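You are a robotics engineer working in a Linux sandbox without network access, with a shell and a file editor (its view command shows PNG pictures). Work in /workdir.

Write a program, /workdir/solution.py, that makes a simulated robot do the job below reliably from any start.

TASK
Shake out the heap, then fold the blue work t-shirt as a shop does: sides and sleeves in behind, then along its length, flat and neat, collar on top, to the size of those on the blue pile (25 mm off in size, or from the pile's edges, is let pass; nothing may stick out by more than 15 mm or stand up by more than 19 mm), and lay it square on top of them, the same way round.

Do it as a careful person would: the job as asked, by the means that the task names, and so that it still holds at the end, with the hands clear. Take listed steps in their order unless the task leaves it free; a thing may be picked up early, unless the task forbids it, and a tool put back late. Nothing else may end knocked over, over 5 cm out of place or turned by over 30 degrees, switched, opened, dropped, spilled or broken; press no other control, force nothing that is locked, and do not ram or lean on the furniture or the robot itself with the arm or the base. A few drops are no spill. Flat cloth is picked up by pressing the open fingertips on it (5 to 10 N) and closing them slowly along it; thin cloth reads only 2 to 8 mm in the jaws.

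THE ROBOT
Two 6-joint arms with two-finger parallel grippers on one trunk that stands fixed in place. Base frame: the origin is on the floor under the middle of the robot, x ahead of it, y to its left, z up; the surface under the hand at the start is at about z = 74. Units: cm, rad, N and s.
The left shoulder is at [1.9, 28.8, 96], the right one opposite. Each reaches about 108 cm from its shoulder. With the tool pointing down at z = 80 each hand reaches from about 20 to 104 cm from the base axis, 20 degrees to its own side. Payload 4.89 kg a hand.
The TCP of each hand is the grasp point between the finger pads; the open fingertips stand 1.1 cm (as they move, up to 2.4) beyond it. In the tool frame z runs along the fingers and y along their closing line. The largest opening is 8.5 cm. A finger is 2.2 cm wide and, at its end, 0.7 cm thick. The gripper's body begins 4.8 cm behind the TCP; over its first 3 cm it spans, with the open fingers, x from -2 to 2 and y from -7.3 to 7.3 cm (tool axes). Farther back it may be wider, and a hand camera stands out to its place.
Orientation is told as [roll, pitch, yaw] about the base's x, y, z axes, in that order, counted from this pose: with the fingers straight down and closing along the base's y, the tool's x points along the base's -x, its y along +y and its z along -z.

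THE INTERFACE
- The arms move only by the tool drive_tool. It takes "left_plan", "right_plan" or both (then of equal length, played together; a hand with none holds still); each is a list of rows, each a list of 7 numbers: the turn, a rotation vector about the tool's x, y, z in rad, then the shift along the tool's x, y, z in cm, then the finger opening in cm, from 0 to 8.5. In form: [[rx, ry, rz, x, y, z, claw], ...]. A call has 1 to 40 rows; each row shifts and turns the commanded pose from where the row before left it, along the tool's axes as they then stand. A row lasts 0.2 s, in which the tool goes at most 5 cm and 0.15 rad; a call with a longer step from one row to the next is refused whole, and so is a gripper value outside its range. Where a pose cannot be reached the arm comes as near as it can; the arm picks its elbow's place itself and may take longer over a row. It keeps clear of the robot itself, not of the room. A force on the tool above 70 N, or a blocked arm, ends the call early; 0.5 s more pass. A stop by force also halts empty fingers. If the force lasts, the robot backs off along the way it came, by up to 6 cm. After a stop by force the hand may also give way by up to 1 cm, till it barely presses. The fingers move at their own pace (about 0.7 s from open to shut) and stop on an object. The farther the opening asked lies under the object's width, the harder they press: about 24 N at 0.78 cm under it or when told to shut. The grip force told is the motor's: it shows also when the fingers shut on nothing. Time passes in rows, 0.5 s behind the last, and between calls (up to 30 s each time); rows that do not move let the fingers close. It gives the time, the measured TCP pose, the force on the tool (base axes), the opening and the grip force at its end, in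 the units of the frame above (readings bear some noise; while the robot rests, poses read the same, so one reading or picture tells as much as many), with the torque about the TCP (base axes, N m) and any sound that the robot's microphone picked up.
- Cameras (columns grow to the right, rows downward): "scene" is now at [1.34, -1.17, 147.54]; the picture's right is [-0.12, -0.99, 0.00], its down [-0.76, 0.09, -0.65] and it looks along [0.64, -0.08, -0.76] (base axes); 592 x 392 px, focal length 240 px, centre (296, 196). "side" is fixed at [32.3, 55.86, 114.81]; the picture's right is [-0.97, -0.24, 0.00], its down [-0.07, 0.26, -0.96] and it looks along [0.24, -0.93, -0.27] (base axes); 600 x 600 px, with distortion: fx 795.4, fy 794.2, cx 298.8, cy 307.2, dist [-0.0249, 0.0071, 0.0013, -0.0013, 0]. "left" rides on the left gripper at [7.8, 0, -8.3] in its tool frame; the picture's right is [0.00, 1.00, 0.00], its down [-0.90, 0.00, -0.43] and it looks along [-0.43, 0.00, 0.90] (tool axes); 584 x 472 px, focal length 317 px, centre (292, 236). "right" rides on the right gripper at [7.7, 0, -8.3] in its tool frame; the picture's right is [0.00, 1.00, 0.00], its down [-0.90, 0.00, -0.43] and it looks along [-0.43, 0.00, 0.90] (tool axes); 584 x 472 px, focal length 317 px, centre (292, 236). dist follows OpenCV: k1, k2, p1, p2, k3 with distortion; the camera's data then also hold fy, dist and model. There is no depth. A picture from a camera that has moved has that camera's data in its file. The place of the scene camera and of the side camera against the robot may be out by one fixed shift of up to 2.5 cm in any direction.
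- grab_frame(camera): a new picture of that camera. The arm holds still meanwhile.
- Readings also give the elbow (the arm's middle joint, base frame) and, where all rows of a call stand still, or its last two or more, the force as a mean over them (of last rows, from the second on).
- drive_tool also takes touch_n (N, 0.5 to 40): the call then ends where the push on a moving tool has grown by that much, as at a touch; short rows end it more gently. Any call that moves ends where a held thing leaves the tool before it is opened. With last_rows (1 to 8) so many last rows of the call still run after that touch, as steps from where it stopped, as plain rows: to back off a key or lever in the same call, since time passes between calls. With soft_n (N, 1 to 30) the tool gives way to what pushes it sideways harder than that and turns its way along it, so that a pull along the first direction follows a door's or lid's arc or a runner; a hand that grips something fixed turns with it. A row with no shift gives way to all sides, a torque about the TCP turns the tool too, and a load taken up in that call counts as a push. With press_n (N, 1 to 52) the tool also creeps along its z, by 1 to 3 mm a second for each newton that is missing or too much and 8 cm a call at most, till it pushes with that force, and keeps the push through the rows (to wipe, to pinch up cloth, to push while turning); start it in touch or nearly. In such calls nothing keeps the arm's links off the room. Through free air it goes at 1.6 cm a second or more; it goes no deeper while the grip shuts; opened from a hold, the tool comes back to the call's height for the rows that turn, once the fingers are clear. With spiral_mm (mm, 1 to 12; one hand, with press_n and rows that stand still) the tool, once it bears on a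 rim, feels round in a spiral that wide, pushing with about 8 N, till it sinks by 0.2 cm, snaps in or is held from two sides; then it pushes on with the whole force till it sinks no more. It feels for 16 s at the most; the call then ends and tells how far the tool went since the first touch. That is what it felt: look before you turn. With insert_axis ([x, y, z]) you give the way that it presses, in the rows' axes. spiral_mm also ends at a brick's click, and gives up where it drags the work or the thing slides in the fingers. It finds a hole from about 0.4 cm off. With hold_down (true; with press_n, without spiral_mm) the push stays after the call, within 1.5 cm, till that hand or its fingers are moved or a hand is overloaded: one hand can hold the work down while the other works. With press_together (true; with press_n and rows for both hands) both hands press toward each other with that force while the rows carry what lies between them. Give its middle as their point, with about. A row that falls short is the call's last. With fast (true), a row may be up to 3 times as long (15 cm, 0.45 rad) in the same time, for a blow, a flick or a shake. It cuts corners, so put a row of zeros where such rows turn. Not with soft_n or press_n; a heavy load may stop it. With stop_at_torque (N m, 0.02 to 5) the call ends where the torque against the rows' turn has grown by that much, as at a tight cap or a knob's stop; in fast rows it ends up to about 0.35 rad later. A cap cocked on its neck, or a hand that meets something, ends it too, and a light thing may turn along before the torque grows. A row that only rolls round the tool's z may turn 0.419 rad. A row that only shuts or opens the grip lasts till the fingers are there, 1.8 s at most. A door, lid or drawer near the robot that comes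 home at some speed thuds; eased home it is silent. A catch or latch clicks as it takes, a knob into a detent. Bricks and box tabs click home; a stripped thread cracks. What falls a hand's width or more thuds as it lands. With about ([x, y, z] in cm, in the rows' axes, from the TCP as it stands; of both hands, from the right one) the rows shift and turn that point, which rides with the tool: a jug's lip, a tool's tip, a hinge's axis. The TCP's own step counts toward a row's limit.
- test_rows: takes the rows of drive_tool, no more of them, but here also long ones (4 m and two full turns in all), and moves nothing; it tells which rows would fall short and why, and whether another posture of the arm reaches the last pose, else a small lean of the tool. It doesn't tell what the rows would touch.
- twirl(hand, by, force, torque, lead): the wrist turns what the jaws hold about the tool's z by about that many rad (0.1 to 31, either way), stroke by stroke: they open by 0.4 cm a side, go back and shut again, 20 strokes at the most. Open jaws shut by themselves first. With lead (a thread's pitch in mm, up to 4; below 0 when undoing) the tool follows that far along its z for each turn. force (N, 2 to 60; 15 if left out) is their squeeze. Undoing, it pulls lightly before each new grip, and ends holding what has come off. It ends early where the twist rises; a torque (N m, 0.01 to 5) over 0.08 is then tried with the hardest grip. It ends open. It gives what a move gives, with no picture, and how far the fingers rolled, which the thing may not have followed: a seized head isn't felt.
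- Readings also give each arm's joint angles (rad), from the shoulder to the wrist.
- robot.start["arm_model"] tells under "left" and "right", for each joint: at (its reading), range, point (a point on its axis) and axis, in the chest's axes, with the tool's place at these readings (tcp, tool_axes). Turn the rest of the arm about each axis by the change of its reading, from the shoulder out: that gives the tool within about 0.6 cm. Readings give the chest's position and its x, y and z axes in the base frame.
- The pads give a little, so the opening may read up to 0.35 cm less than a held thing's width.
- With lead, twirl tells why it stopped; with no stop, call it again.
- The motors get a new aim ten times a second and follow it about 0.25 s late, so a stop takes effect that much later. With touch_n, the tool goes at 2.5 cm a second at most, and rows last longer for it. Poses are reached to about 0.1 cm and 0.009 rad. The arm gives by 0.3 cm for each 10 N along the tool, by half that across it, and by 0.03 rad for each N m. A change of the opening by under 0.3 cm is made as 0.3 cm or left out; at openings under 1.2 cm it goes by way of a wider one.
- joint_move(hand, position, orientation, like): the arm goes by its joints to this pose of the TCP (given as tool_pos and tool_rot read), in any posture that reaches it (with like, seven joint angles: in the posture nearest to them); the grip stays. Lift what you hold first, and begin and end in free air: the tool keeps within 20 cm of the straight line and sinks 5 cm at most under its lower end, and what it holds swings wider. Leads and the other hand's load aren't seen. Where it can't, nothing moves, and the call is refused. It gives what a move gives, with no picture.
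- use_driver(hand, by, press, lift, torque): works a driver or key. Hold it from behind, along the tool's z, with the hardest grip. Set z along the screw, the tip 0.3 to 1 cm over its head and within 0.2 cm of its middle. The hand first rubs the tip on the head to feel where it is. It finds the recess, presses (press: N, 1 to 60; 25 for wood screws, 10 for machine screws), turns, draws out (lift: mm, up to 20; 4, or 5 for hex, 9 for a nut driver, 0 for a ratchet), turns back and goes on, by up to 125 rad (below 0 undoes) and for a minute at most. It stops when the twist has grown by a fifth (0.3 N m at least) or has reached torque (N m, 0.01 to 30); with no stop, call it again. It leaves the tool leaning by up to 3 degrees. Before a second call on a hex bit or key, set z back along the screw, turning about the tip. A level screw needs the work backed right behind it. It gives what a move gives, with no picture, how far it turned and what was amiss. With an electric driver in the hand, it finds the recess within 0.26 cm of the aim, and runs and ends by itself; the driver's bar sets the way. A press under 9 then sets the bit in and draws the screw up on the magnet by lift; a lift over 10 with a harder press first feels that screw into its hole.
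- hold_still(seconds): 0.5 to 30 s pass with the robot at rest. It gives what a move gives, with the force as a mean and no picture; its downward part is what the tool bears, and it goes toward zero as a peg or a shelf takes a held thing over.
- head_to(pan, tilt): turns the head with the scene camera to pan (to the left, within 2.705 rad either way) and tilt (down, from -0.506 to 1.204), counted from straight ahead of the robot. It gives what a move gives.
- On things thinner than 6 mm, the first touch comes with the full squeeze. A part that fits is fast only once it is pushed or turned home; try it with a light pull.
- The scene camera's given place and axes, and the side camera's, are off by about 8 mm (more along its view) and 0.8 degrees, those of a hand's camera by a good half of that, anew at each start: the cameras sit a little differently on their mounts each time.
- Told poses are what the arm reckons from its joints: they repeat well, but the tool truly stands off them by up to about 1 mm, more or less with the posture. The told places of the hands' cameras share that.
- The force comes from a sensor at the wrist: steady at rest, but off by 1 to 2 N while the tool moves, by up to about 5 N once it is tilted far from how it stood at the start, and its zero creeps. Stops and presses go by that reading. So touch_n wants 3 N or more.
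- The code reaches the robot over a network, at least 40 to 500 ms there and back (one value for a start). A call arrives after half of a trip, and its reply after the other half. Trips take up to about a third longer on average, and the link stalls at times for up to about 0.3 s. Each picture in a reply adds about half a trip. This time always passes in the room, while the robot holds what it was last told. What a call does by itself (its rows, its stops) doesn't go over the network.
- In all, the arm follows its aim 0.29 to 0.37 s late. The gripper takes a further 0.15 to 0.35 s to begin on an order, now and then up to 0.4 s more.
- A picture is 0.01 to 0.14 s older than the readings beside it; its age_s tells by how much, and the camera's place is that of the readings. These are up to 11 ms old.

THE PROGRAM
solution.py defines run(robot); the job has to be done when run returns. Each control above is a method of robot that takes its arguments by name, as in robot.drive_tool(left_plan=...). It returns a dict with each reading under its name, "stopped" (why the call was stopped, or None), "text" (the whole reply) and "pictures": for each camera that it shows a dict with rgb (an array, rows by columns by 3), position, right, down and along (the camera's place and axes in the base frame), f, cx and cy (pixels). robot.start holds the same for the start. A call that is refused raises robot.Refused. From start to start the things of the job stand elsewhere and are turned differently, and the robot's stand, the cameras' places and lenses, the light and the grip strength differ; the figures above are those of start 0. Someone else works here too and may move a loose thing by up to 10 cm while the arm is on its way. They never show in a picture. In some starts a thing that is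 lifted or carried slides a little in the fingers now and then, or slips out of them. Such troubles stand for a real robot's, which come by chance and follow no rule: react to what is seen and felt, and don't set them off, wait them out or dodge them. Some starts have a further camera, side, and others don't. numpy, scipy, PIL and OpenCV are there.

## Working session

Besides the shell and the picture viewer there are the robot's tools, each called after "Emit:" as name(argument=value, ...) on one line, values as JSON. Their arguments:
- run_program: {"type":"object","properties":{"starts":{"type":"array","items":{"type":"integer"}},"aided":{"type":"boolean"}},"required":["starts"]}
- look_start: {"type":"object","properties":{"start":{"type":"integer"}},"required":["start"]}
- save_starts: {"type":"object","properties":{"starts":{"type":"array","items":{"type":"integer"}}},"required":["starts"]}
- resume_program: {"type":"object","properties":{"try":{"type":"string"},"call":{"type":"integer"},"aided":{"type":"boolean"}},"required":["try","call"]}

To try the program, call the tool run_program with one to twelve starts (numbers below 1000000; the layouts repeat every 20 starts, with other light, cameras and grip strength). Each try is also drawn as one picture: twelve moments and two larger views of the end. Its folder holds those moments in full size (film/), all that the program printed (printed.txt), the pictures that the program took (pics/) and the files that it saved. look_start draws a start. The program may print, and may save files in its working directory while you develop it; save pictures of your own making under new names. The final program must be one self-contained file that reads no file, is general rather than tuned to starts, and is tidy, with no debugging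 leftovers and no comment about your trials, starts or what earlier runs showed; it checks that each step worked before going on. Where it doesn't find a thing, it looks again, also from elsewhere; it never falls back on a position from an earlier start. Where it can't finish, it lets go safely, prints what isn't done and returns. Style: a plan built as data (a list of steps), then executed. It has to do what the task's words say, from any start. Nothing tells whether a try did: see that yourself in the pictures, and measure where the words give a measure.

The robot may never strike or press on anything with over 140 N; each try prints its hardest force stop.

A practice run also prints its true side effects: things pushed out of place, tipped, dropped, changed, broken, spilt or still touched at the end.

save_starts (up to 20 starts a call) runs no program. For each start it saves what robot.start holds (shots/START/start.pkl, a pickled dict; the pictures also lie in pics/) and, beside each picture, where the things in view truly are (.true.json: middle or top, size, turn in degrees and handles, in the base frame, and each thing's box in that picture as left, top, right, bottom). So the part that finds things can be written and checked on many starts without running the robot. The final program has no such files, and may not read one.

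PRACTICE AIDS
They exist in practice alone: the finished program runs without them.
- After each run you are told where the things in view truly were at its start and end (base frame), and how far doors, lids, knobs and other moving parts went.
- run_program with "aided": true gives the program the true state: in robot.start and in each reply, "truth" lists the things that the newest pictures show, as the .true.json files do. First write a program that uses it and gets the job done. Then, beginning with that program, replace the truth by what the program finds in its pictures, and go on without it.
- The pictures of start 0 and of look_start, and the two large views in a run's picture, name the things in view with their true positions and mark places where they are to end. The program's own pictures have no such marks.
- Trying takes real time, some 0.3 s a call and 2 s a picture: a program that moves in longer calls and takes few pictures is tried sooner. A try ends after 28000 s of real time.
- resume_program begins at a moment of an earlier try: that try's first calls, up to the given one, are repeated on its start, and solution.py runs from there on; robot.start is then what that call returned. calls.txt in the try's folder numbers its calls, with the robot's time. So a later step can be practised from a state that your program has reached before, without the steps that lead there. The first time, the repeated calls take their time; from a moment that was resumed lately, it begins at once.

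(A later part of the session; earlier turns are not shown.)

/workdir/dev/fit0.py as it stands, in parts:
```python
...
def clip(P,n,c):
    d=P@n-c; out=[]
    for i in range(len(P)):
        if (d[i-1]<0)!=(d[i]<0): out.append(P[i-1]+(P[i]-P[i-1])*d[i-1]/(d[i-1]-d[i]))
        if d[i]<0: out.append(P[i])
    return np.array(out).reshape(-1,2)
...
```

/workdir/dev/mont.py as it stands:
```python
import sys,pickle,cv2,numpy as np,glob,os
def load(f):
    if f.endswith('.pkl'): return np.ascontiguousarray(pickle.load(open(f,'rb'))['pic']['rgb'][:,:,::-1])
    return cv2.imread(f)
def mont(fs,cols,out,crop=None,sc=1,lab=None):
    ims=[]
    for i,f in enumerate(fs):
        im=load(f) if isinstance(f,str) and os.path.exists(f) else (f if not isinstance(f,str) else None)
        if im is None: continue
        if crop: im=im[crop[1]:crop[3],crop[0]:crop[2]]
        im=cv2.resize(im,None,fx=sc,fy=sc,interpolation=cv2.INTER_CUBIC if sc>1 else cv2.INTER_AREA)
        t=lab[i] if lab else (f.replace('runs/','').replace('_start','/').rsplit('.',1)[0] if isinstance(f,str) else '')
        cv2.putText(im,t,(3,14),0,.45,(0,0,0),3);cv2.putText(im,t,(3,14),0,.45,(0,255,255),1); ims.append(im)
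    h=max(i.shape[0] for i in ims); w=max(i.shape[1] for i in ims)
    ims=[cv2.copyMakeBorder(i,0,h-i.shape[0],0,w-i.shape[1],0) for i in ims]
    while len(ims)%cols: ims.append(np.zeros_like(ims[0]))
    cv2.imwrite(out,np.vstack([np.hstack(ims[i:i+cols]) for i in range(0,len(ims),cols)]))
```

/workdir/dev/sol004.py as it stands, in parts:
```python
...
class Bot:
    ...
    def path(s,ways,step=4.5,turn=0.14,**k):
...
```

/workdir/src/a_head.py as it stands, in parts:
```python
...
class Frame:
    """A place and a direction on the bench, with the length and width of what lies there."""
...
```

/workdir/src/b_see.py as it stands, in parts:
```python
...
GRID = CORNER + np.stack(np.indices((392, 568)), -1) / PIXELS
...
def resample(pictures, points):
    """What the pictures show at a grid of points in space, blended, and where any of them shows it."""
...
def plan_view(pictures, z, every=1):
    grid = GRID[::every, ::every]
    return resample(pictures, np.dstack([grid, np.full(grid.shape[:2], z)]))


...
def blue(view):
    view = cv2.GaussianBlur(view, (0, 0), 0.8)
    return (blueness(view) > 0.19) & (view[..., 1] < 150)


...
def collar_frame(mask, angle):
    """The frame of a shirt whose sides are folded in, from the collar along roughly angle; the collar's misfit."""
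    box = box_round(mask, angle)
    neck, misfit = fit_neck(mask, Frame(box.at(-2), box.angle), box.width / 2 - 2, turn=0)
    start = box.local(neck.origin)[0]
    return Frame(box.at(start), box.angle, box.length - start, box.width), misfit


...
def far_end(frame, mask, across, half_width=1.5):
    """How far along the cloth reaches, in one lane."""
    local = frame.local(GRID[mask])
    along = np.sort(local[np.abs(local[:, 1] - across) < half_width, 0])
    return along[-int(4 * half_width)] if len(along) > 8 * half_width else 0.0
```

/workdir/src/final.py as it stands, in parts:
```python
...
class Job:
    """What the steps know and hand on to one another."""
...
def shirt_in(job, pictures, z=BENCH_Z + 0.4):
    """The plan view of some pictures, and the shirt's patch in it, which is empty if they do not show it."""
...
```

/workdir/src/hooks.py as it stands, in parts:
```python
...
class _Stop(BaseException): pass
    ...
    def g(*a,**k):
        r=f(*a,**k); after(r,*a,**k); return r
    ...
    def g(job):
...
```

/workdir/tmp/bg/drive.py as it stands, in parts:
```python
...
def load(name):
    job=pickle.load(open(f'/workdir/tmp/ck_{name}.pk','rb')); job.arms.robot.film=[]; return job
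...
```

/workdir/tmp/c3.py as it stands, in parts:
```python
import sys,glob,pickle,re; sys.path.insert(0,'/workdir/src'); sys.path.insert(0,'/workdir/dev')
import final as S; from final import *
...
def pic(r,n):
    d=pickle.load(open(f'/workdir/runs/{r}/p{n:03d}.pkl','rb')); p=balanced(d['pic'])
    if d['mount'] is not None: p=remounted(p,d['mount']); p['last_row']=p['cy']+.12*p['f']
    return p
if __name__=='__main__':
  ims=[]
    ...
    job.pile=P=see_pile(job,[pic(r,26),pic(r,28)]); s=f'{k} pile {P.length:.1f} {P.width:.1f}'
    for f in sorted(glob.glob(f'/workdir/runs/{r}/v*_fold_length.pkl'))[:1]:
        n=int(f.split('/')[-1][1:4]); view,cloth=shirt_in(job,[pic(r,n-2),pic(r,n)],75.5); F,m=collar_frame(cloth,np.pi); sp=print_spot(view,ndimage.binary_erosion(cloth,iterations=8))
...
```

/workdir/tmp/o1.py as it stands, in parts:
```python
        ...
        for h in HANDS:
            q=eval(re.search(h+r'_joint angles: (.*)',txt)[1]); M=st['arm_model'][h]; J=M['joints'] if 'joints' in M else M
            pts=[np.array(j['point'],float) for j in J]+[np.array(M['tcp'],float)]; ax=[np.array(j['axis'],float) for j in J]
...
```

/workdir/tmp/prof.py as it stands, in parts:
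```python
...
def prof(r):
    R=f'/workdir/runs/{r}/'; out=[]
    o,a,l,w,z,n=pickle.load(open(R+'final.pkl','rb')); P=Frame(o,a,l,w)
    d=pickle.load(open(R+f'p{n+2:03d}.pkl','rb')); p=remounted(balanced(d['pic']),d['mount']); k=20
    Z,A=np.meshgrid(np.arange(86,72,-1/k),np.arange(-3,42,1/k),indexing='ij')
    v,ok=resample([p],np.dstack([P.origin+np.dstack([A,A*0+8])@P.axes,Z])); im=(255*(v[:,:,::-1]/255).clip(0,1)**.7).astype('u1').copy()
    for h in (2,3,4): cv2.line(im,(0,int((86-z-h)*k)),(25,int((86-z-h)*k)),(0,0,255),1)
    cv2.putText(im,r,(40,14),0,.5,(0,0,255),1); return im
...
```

View /workdir/tmp/a.png

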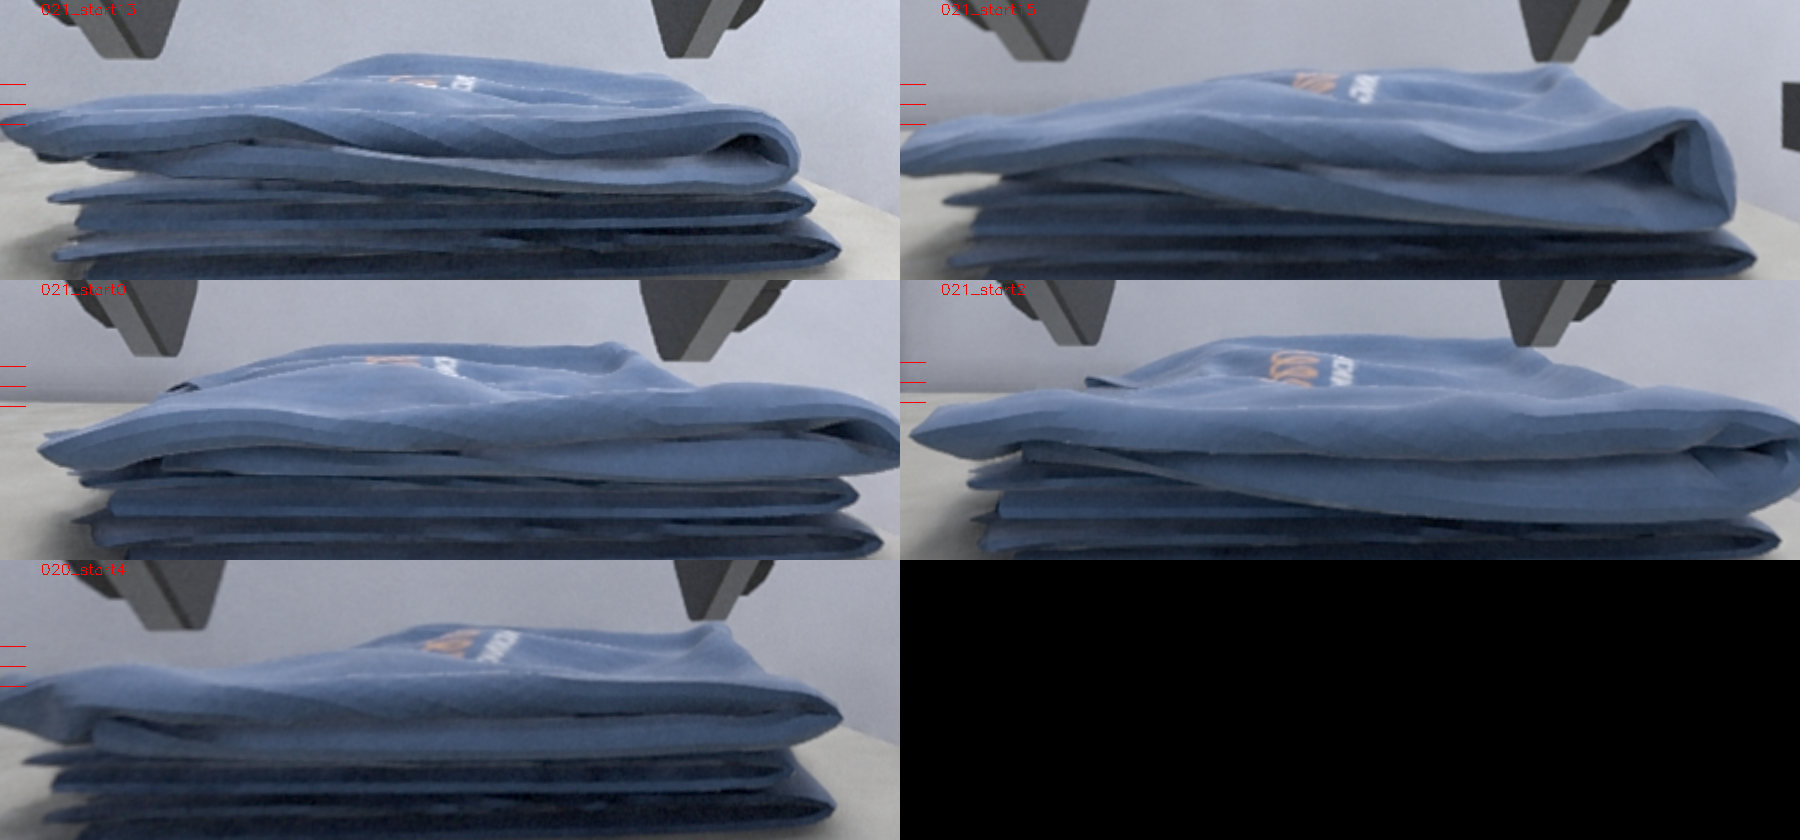

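```bash
cd /workdir && python -c "
import pickle;print(pickle.load(open('/workdir/shots/16/start.pkl','rb'))['arm_model']['left'])"
```

```text
{'at': [0.09215, 0.1679, 0.0, 1.66836, 1.83626, 1.57097, 0.09215], 'range': [[-2.96706, 2.96706], [-1.65806, 1.95477], [0.0, 0.0], [0.03491, 2.86234], [-1.15192, 4.76475], [-2.96706, 2.96706], [-3.05433, 3.05433]], 'point': [[6.0, 42.0, 0.0], [4.73, 28.26, 0.0], [4.73, 28.26, 0.0], [13.01, 40.65, 41.9], [50.67, 37.17, 31.62], [49.51, 24.52, 31.62], [59.46, 23.61, 21.62]], 'axis': [[0.0, 0.0, -1.0], [0.092, 0.9958, 0.0], [0.0, 0.0, 0.0], [0.092, 0.9958, 0.0], [-0.092, -0.9958, 0.0], [0.9958, -0.092, -0.0001], [0.0001, -0.0002, 1.0]], 'slides': [False, False, False, False, False, False, False], 'tcp': [59.46, 23.61, 7.41], 'tool_axes': [[-1.0, 0.0, 0.0001], [0.0, 1.0, 0.0002], [-0.0001, 0.0002, -1.0]]}
```

```bash
cd /workdir && sed -i "s/J=M\['joints'\] if 'joints' in M else M/J=[dict(at=a,point=p,axis=x) for a,p,x in zip(M['at'],M['point'],M['axis'])]/" tmp/o1.py && python tmp/o1.py
```

```text
[  1.93  -0.01 148.23] 274.7
16 fold_left left [[3.0, 29.0, 96.0], [46.0, 32.0, 106.0], [82.0, 23.0, 92.0], [79.0, 11.0, 92.0], [92.0, 7.0, 89.0], [99.0, 4.0, 77.0]]
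16 fold_left right [[6.0, -28.0, 96.0], [28.0, -41.0, 132.0], [46.0, -41.0, 97.0], [45.0, -28.0, 97.0], [54.0, -21.0, 89.0], [52.0, -11.0, 79.0]]
16 fold_right left [[10.0, 29.0, 96.0], [17.0, 44.0, 137.0], [54.0, 54.0, 142.0], [57.0, 42.0, 142.0], [68.0, 44.0, 132.0], [69.0, 44.0, 118.0]]
16 fold_right right [[10.0, -29.0, 96.0], [-7.0, -37.0, 136.0], [25.0, -47.0, 156.0], [29.0, -35.0, 156.0], [38.0, -38.0, 146.0], [38.0, -38.0, 132.0]]
[  1.95  -0.01 148.26] 254.7
13 fold_left left [[3.0, 29.0, 96.0], [46.0, 31.0, 105.0], [82.0, 23.0, 92.0], [79.0, 10.0, 92.0], [92.0, 6.0, 89.0], [99.0, 3.0, 77.0]]
13 fold_left right [[4.0, -28.0, 96.0], [31.0, -37.0, 130.0], [43.0, -35.0, 93.0], [41.0, -23.0, 93.0], [51.0, -14.0, 88.0], [51.0, -4.0, 78.0]]
13 fold_right left [[2.0, 29.0, 96.0], [32.0, 33.0, 128.0], [46.0, 28.0, 92.0], [42.0, 16.0, 92.0], [51.0, 5.0, 88.0], [51.0, -5.0, 78.0]]
13 fold_right right [[4.0, -28.0, 96.0], [46.0, -35.0, 108.0], [83.0, -30.0, 96.0], [81.0, -17.0, 96.0], [94.0, -15.0, 91.0], [100.0, -13.0, 78.0]]
[  1.94  -0.02 148.25] 239.1
19 fold_left left [[3.0, 29.0, 96.0], [46.0, 33.0, 107.0], [82.0, 25.0, 94.0], [79.0, 12.0, 94.0], [92.0, 9.0, 90.0], [99.0, 6.0, 77.0]]
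19 fold_left right [[4.0, -28.0, 96.0], [30.0, -37.0, 131.0], [43.0, -35.0, 94.0], [41.0, -22.0, 94.0], [50.0, -13.0, 88.0], [49.0, -3.0, 78.0]]
19 fold_right left [[10.0, 29.0, 96.0], [17.0, 44.0, 137.0], [55.0, 54.0, 142.0], [58.0, 42.0, 142.0], [68.0, 45.0, 132.0], [69.0, 45.0, 118.0]]
19 fold_right right [[10.0, -29.0, 96.0], [-7.0, -37.0, 136.0], [25.0, -47.0, 156.0], [29.0, -35.0, 156.0], [38.0, -38.0, 146.0], [38.0, -38.0, 132.0]]
```

View /workdir/tmp/a.png

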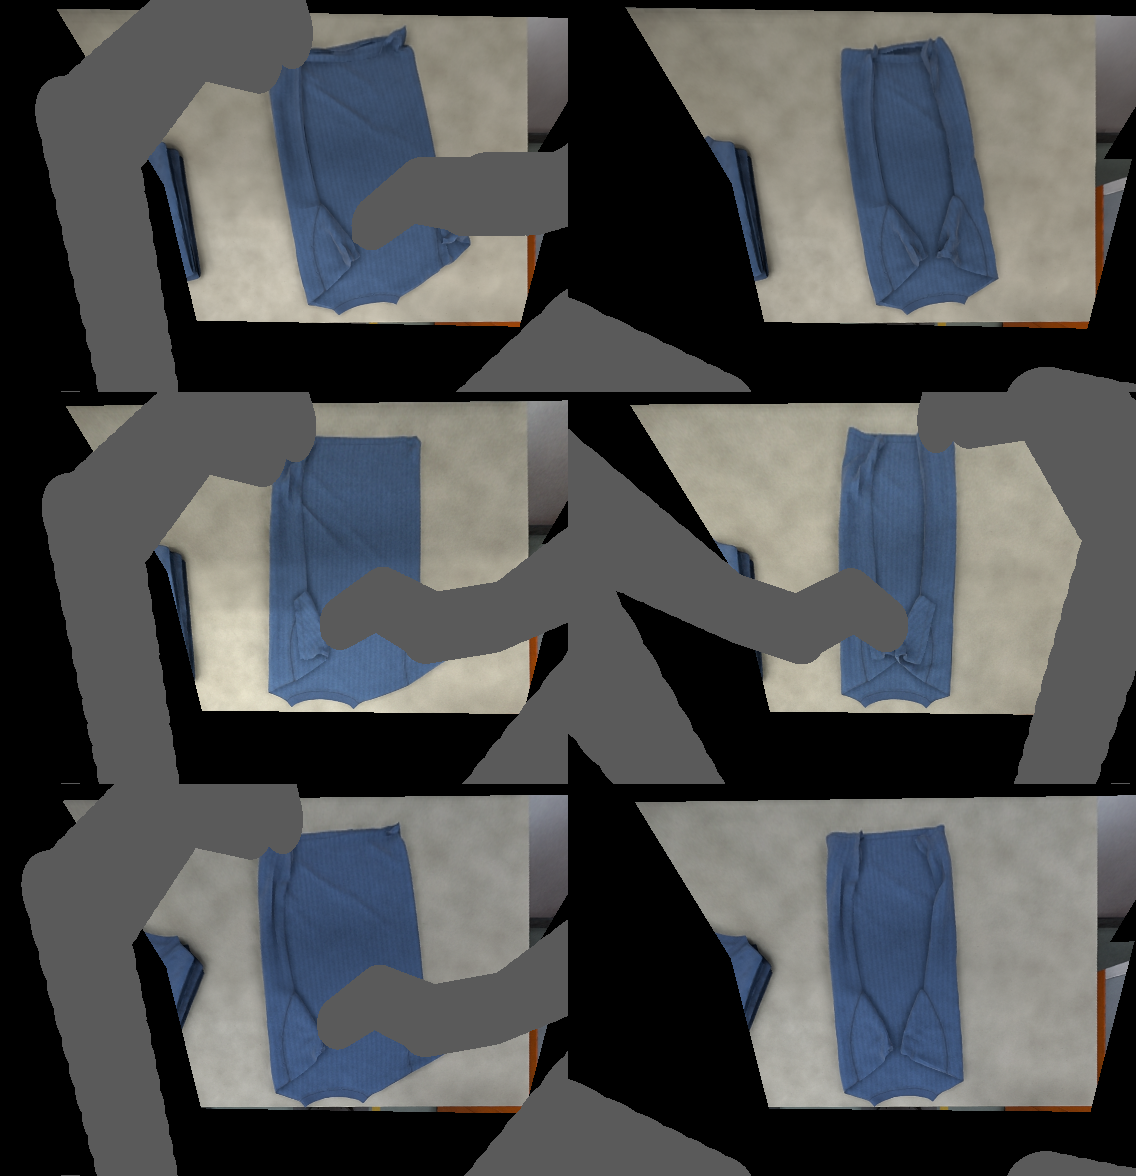

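```bash
cd /workdir && cat > tmp/top.py <<'E'
import sys,glob,os,re; sys.path.insert(0,'/workdir/tmp'); sys.path.insert(0,'/workdir/dev')
from c3 import *
def rect(r,ns,F,z,k=10,box=None):
    ps=[pic(r,n) for n in ns]; A,C=np.meshgrid(np.arange(-5,43,1/k),np.arange(-21,21,1/k),indexing='ij')
    v,ok=resample(ps,np.dstack([F.origin+np.dstack([A,C])@F.axes,A*0+z])); b=blue(v); g=v.mean(2); m=np.median(g[b])
    im=np.where(b[...,None],np.clip(128+(g-m)/m*128*2,0,255)[...,None]*[1,.95,.85],v[...,::-1]).clip(0,255).astype('u1').copy()
    for e,c in ((0,(0,200,0)),(2.5,(0,0,220)),(-2.5,(0,0,220))):
        l=F.length; cv2.rectangle(im,(int((21-14.3-e)*k),int((5+l/2-18.6-e)*k)),(int((21+14.3+e)*k),int((5+l/2+18.6+e)*k)),c,1)
    cv2.putText(im,r[4:],(4,14),0,.5,(0,0,255),1); return im
def both(r):
    R=f'/workdir/runs/{r}/'; L=open(R+'log.txt').read(); job=Job(None); job.pile_z=77.8
    P=re.findall(r'  pile F\((\S+?),(\S+?),(\S+?)deg,(\S+?)x(\S+?)\)',L)[-1]; P=list(map(float,P)); job.pile=Frame(np.array(P[:2]),np.radians(P[2]),*P[3:]); out=[np.zeros((480,420,3),'u1')]*2
    for f in sorted(glob.glob(R+'v*_fold_length.pkl'))[-1:]:
        n=int(f.split('/')[-1][1:4]); _,c=shirt_in(job,[pic(r,n-2),pic(r,n)],75.5); F,m=collar_frame(c,np.pi); out[0]=rect(r,(n-2,n),F,75.5)
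        print(r,np.round([F.length,F.width],1),'ends',np.round([far_end(F,c,x) for x in (-11,0,11)],1))
    if os.path.exists(R+'final.pkl'):
        o,a,l,w,z,n=pickle.load(open(R+'final.pkl','rb')); out[1]=rect(r,(n-2,n),Frame(o,a,l,w),z+1.8)
    return out
if __name__=='__main__':
    o=[both(r) for r in sys.argv[1:]]; mont([x[0] for x in o]+[x[1] for x in o],len(o),'/workdir/tmp/a.png',sc=min(1,4.6/len(o)))
E
python tmp/top.py 021_start13 021_start15 021_start0 021_start2 020_start4
```

```text
021_start13 [35.7 29.3] ends [35.  35.9 35.2]
021_start15 [36.5 30. ] ends [36.1 36.8 35.8]
021_start0 [36.6 28.3] ends [36.  36.9 36. ]
021_start2 [36.1 31.1] ends [35.8 36.1 35.8]Traceback (most recent call last):
  File "/workdir/tmp/top.py", line 20, in <module>
    o=[both(r) for r in sys.argv[1:]]; mont([x[0] for x in o]+[x[1] for x in o],len(o),'/workdir/tmp/a.png',sc=min(1,4.6/len(o)))
       ~~~~^^^
  File "/workdir/tmp/top.py", line 12, in both
    P=re.findall(r'  pile F\((\S+?),(\S+?),(\S+?)deg,(\S+?)x(\S+?)\)',L)[-1]; P=list(map(float,P)); job.pile=Frame(np.array(P[:2]),np.radians(P[2]),*P[3:]); out=[np.zeros((480,420,3),'u1')]*2
      ~~~~~~~~~~~~~~~~~~~~~~~~~~~~~~~~~~~~~~~~~~~~~~~~~~~~~~~~~~~~~~~~~~^^^^
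IndexError: list index out of range
```

View /workdir/tmp/a.png

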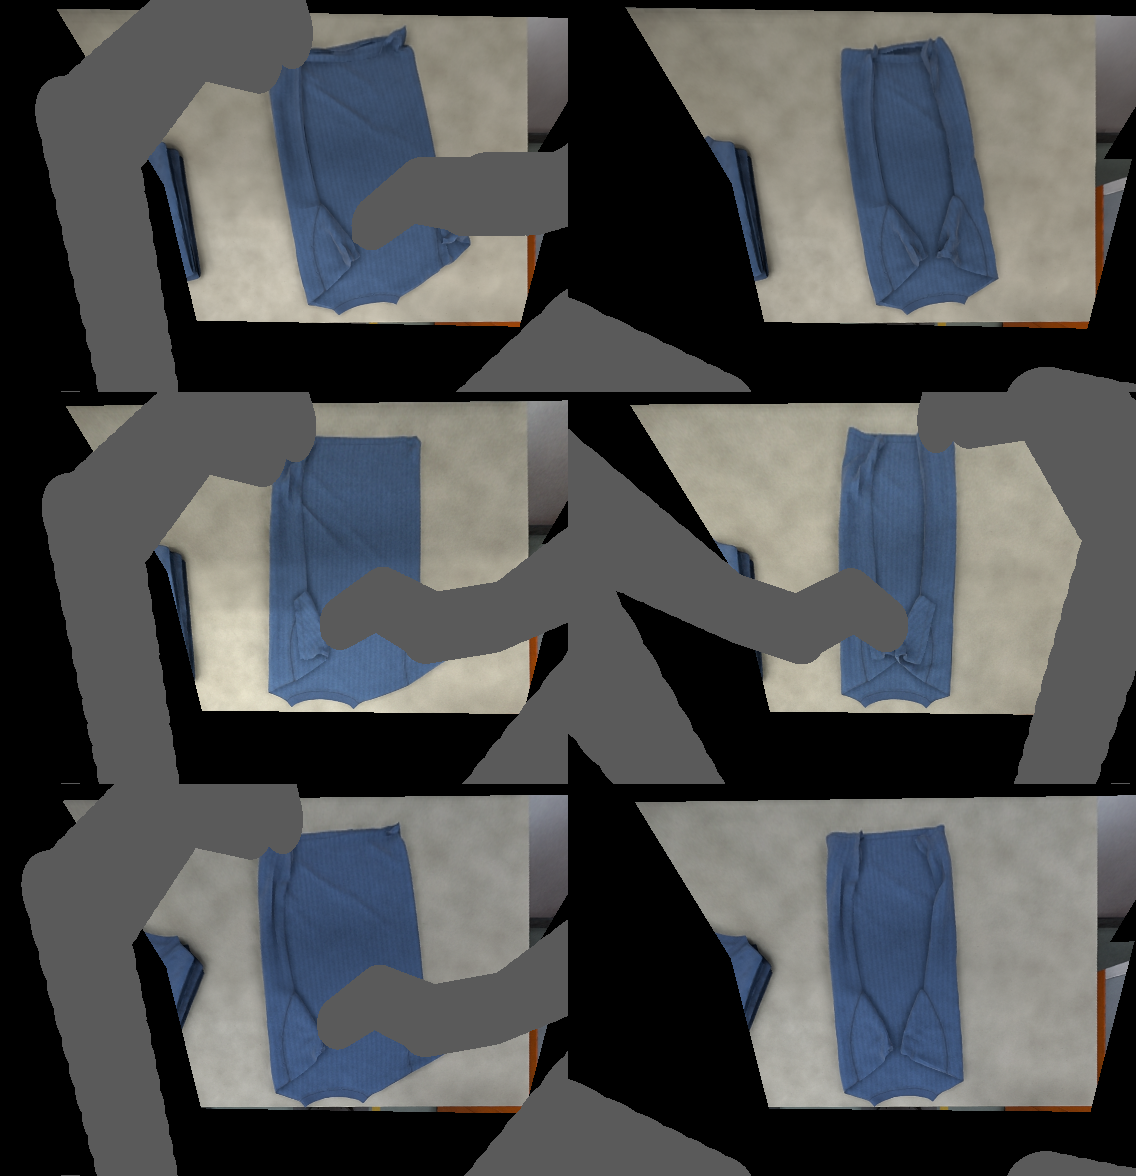

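```bash
cd /workdir && python tmp/top.py 021_start13 021_start15 021_start0 021_start2 && grep -A22 "STEP lay_on_pile" runs/021_start2/log.txt | cut -c1-220
```

```text
021_start13 [35.7 29.3] ends [35.  35.9 35.2]
021_start15 [36.5 30. ] ends [36.1 36.8 35.8]
021_start0 [36.6 28.3] ends [36.  36.9 36. ]
021_start2 [36.1 31.1] ends [35.8 36.1 35.8]
STEP lay_on_pile F(100.2,-1.8,189.3deg,36.1x31.1)
#123 t=321.3 dt=2.2 n=6 r=2 |[63.3,40.5,115.2] w=8.52 F=[0,-1,-1] |[37.9,-38.0,132.0] w=4.0 F=[1,-1,0] 
#125 t=323.3 dt=2.0 n=2 r=2 |[67.8,40.4,118.2] w=8.52 F=[-1,-1,0] |[38.1,-38.0,132.0] w=4.0 F=[0,-1,-1] 
  neck (F(77.5,40.3,179.0deg,0.0x0.0),0.46)
  collar (F(77.5,40.1,179.0deg,35.8x27.5),0.46) ((14.2,14.0),(13.9,13.9),(13.7,13.5),(13.3,13.2),(13.2,13.3))
  pile F(77.5,40.1,179.0deg,35.8x27.5) 77.86
#127 t=325.9 dt=2.6 n=4 r=2 |[38.0,46.1,131.8] w=3.96 F=[-1,0,0] |[38.0,-38.0,132.0] w=4.0 F=[1,-1,0] 
  pinch (right) (([64.6,3.4],-1.41))
#128 t=328.8 dt=2.9 n=9 r=7 |[38.0,46.1,131.8] w=3.96 F=[0,0,0] |[64.5,3.3,77.4] w=5.0 F=[0,-1,0] 
#129 t=331.9 dt=3.1 n=8 r=26 |[38.0,46.1,131.8] w=3.96 F=[0,-1,0] |[64.7,3.3,77.2] w=0.71 F=[2,-1,8] 
#130 t=335.6 dt=3.7 n=13 r=30 |[87.4,10.9,77.7] w=4.96 F=[-2,-2,1] |[64.6,3.3,77.2] w=0.71 F=[3,-1,8] 
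#131 t=340.6 dt=5.0 n=9 r=49 |[87.9,8.0,77.1] w=1.16 F=[-2,-3,4] |[64.6,3.3,77.2] w=0.71 F=[3,-1,8] 
#132 t=346.5 dt=5.9 n=24 r=59 |[67.7,50.5,83.1] w=0.95 F=[-1,-1,0] |[43.8,48.4,82.2] w=0.71 F=[1,-1,-1] 
#133 t=351.4 dt=4.9 n=12 r=27 |[67.7,52.9,95.3] w=3.55 F=[0,0,0] |[45.0,0.1,110.0] w=3.52 F=[1,-1,0] 
#134 t=353.8 dt=2.4 n=5 r=2 |[63.2,40.4,115.2] w=8.52 F=[-2,0,-1] |[38.0,-38.0,132.0] w=4.0 F=[0,0,-1] 
#135 pic left [82.2,[[69.8,46.9,78.8],[69.6,34.2,78.6],[66.9,36.4,79.5],[57.4,44.1,78.7]],[76.3,41.1,78.1],0.32]
#136 t=356.6 dt=2.8 n=2 r=2 |[67.9,40.3,118.0] w=8.52 F=[0,-1,0] |[38.0,-38.0,132.0] w=4.0 F=[1,-1,0] 
CHECK FAILED lay_on_pile the shirt juts out from the pile
FINAL F(77.5,40.1,179.0deg,35.8x27.5)
#138 t=359.5 dt=2.9 n=6 r=3 |[59.6,15.2,85.1] w=8.52 F=[-2,-1,-1] |[38.0,-38.0,132.0] w=4.0 F=[0,-1,-1] 
#140 t=361.6 dt=2.1 n=2 r=2 |[59.6,15.5,105.2] w=8.52 F=[-2,0,0] |[38.0,-38.0,132.0] w=4.0 F=[0,-1,0] 
```

View /workdir/tmp/a.png

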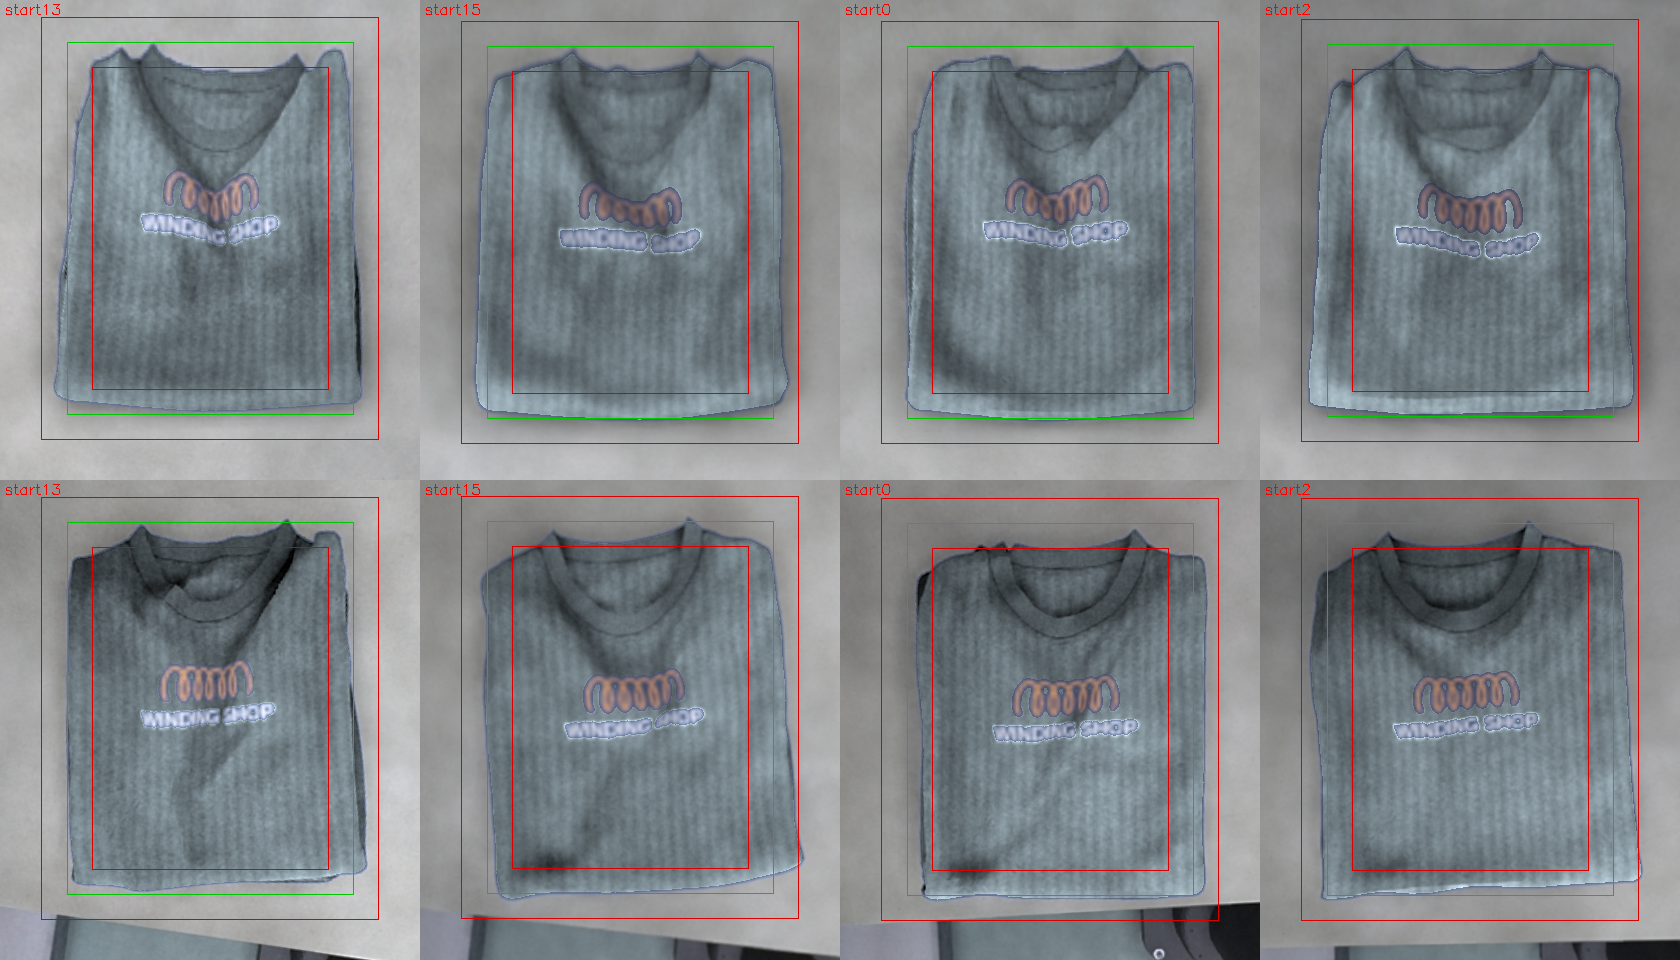

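```bash
cd /workdir && grep -h -E "^  hang |CHECK FAILED lay_face|STEP fold_left" runs/021*/log.txt runs/014*/log.txt | grep -v False.*print | cut -c1-60 | tr '\n' ';' | sed 's/STEP fold_left[^;]*;/OK\n/g; s/CHECK FAILED[^;]*;/BAD\n/g; s/  hang //g'; cat > tmp/c9.py <<'E'
import sys; sys.path.insert(0,'/workdir/tmp')
from c3 import *
for k in (12,13,14,15,0,2):
    r=f'021_start{k}'; f=sorted(glob.glob(f'/workdir/runs/{r}/v*_fold_length.pkl'))[0]; n=int(f.split('/')[-1][1:4])
    v,ok=plan_view([pic(r,n-2),pic(r,n)],75.5); s=cv2.GaussianBlur(v,(0,0),1); o=s[...,0]-s[...,1]
    m=ok&(GRID[...,0]>60)&(GRID[...,0]<104)&(abs(GRID[...,1]+3)<14); b=ok&(GRID[...,0]>38)&(GRID[...,0]<55)&(abs(GRID[...,1])<20)
    print(k,o[m].max(),(o[m]>5).sum()/16,np.clip(o[m]-5,0,None).sum()/16,'bench',np.percentile(o[b],[50,99,100]))
    v,ok=plan_view([{**pic(r,20),'last_row':471}],77.8); s=cv2.GaussianBlur(v,(0,0),1); o=s[...,0]-s[...,1]; print('   fingers',np.percentile(o[ok&(s.sum(2)<200)&~blue(v)],[50,99]))
E
python tmp/c9.py; python -c "import scipy;print(scipy.__version__)"; cat tmp/s1.py; ls tmp/loc dev
```

```text
68.25 True 45.92 print True;71.25 True 44.12 print False;OK
67.5 True 45.47 print False;OK
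68.25 True 48.61 print True;65.25 True 44.81 print False;OK
66.75 True 47.1 print True;68.0 True 43.29 print False;OK
68.25 True 45.54 print False;OK
69.25 True 46.44 print False;OK
71.0 True 41.32 print False;BAD
71.25 True 41.56 print True;65.75 True 44.26 print False;BAD
70.0 True 46.73 print False;OK
69.0 True 48.39 print False;OK
65.75 True 47.93 print False;OK
69.75 True 45.31 print True;68.25 True 46.59 print False;BAD
70.5 True 49.88 print True;75.5 True 49.66 print False;OK
(65.75,True) 44.79 print True;(67.25,True) 45.97 print False;(68.0,True) 44.82 print False;(68.25,True) 48.6 print False;(63.75,True) 47.64 print True;(63.75,True) 46.66 print False;(71.0,True) 42.8 print True;(66.0,True) 45.08 print True;(73.0,True) 49.78 print False;(67.0,True) 46.59 print False;12 22.416267 23.4375 174.85727 bench [-0.78  0.77  1.41]
   fingers [-1.15  1.35]
13 30.023804 19.875 204.21893 bench [-0.1   1.35  2.18]
   fingers [-1.13  1.4 ]
14 25.966583 20.3125 158.79727 bench [-0.16  1.44  2.02]
   fingers [-1.31  1.29]
15 25.335785 18.0625 128.65836 bench [-0.7   0.46  1.11]
   fingers [-0.88  2.11]
0 25.666824 20.625 173.9851 bench [-0.2   0.91  1.45]
   fingers [-1.57  0.91]
2 25.852585 23.5 203.85185 bench [0.34 1.32 2.03]
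   fingers [-2.39  0.07]
1.16.1
import sys,os,time; sys.path.insert(0,'/workdir/dev'); sys.path.insert(0,'/workdir/tmp/loc')
from sim import *
n=int(sys.argv[1]); W=f'/workdir/tmp/m{n%2}'; os.makedirs(W,exist_ok=True); os.chdir(W); os.system('rm -f *.pkl *.jpg')
import solution as S
m=Sim(n,flip=bool(n%2),c=1.4,dead=.3); m.heap(n); ims=[shot(m,3.3)]; t=time.time(); m.verbose=0
for st in S.PLAN:
    def g(job,do=st.do,name=st.name):
        try: do(job)
        finally: ims.append(shot(m,3.3)); print(name,round(m.t),round(time.time()-t),flush=True); mont(ims,4,f'/workdir/tmp/s{n%2}.png')
    st.do=g
S.run(m)
dev:
base.py
cloth.py
drive.py
ed.py
expA.py
expB.py
expC.py
fit0.py
hooks.py
kin.py
kmock.py
lib0.py
lib1.py
mock.py
mont.py
see0.py
show.py
sim.py
sol004.py
v.py
var.py
zoom.py

tmp/loc:
solution.py
```

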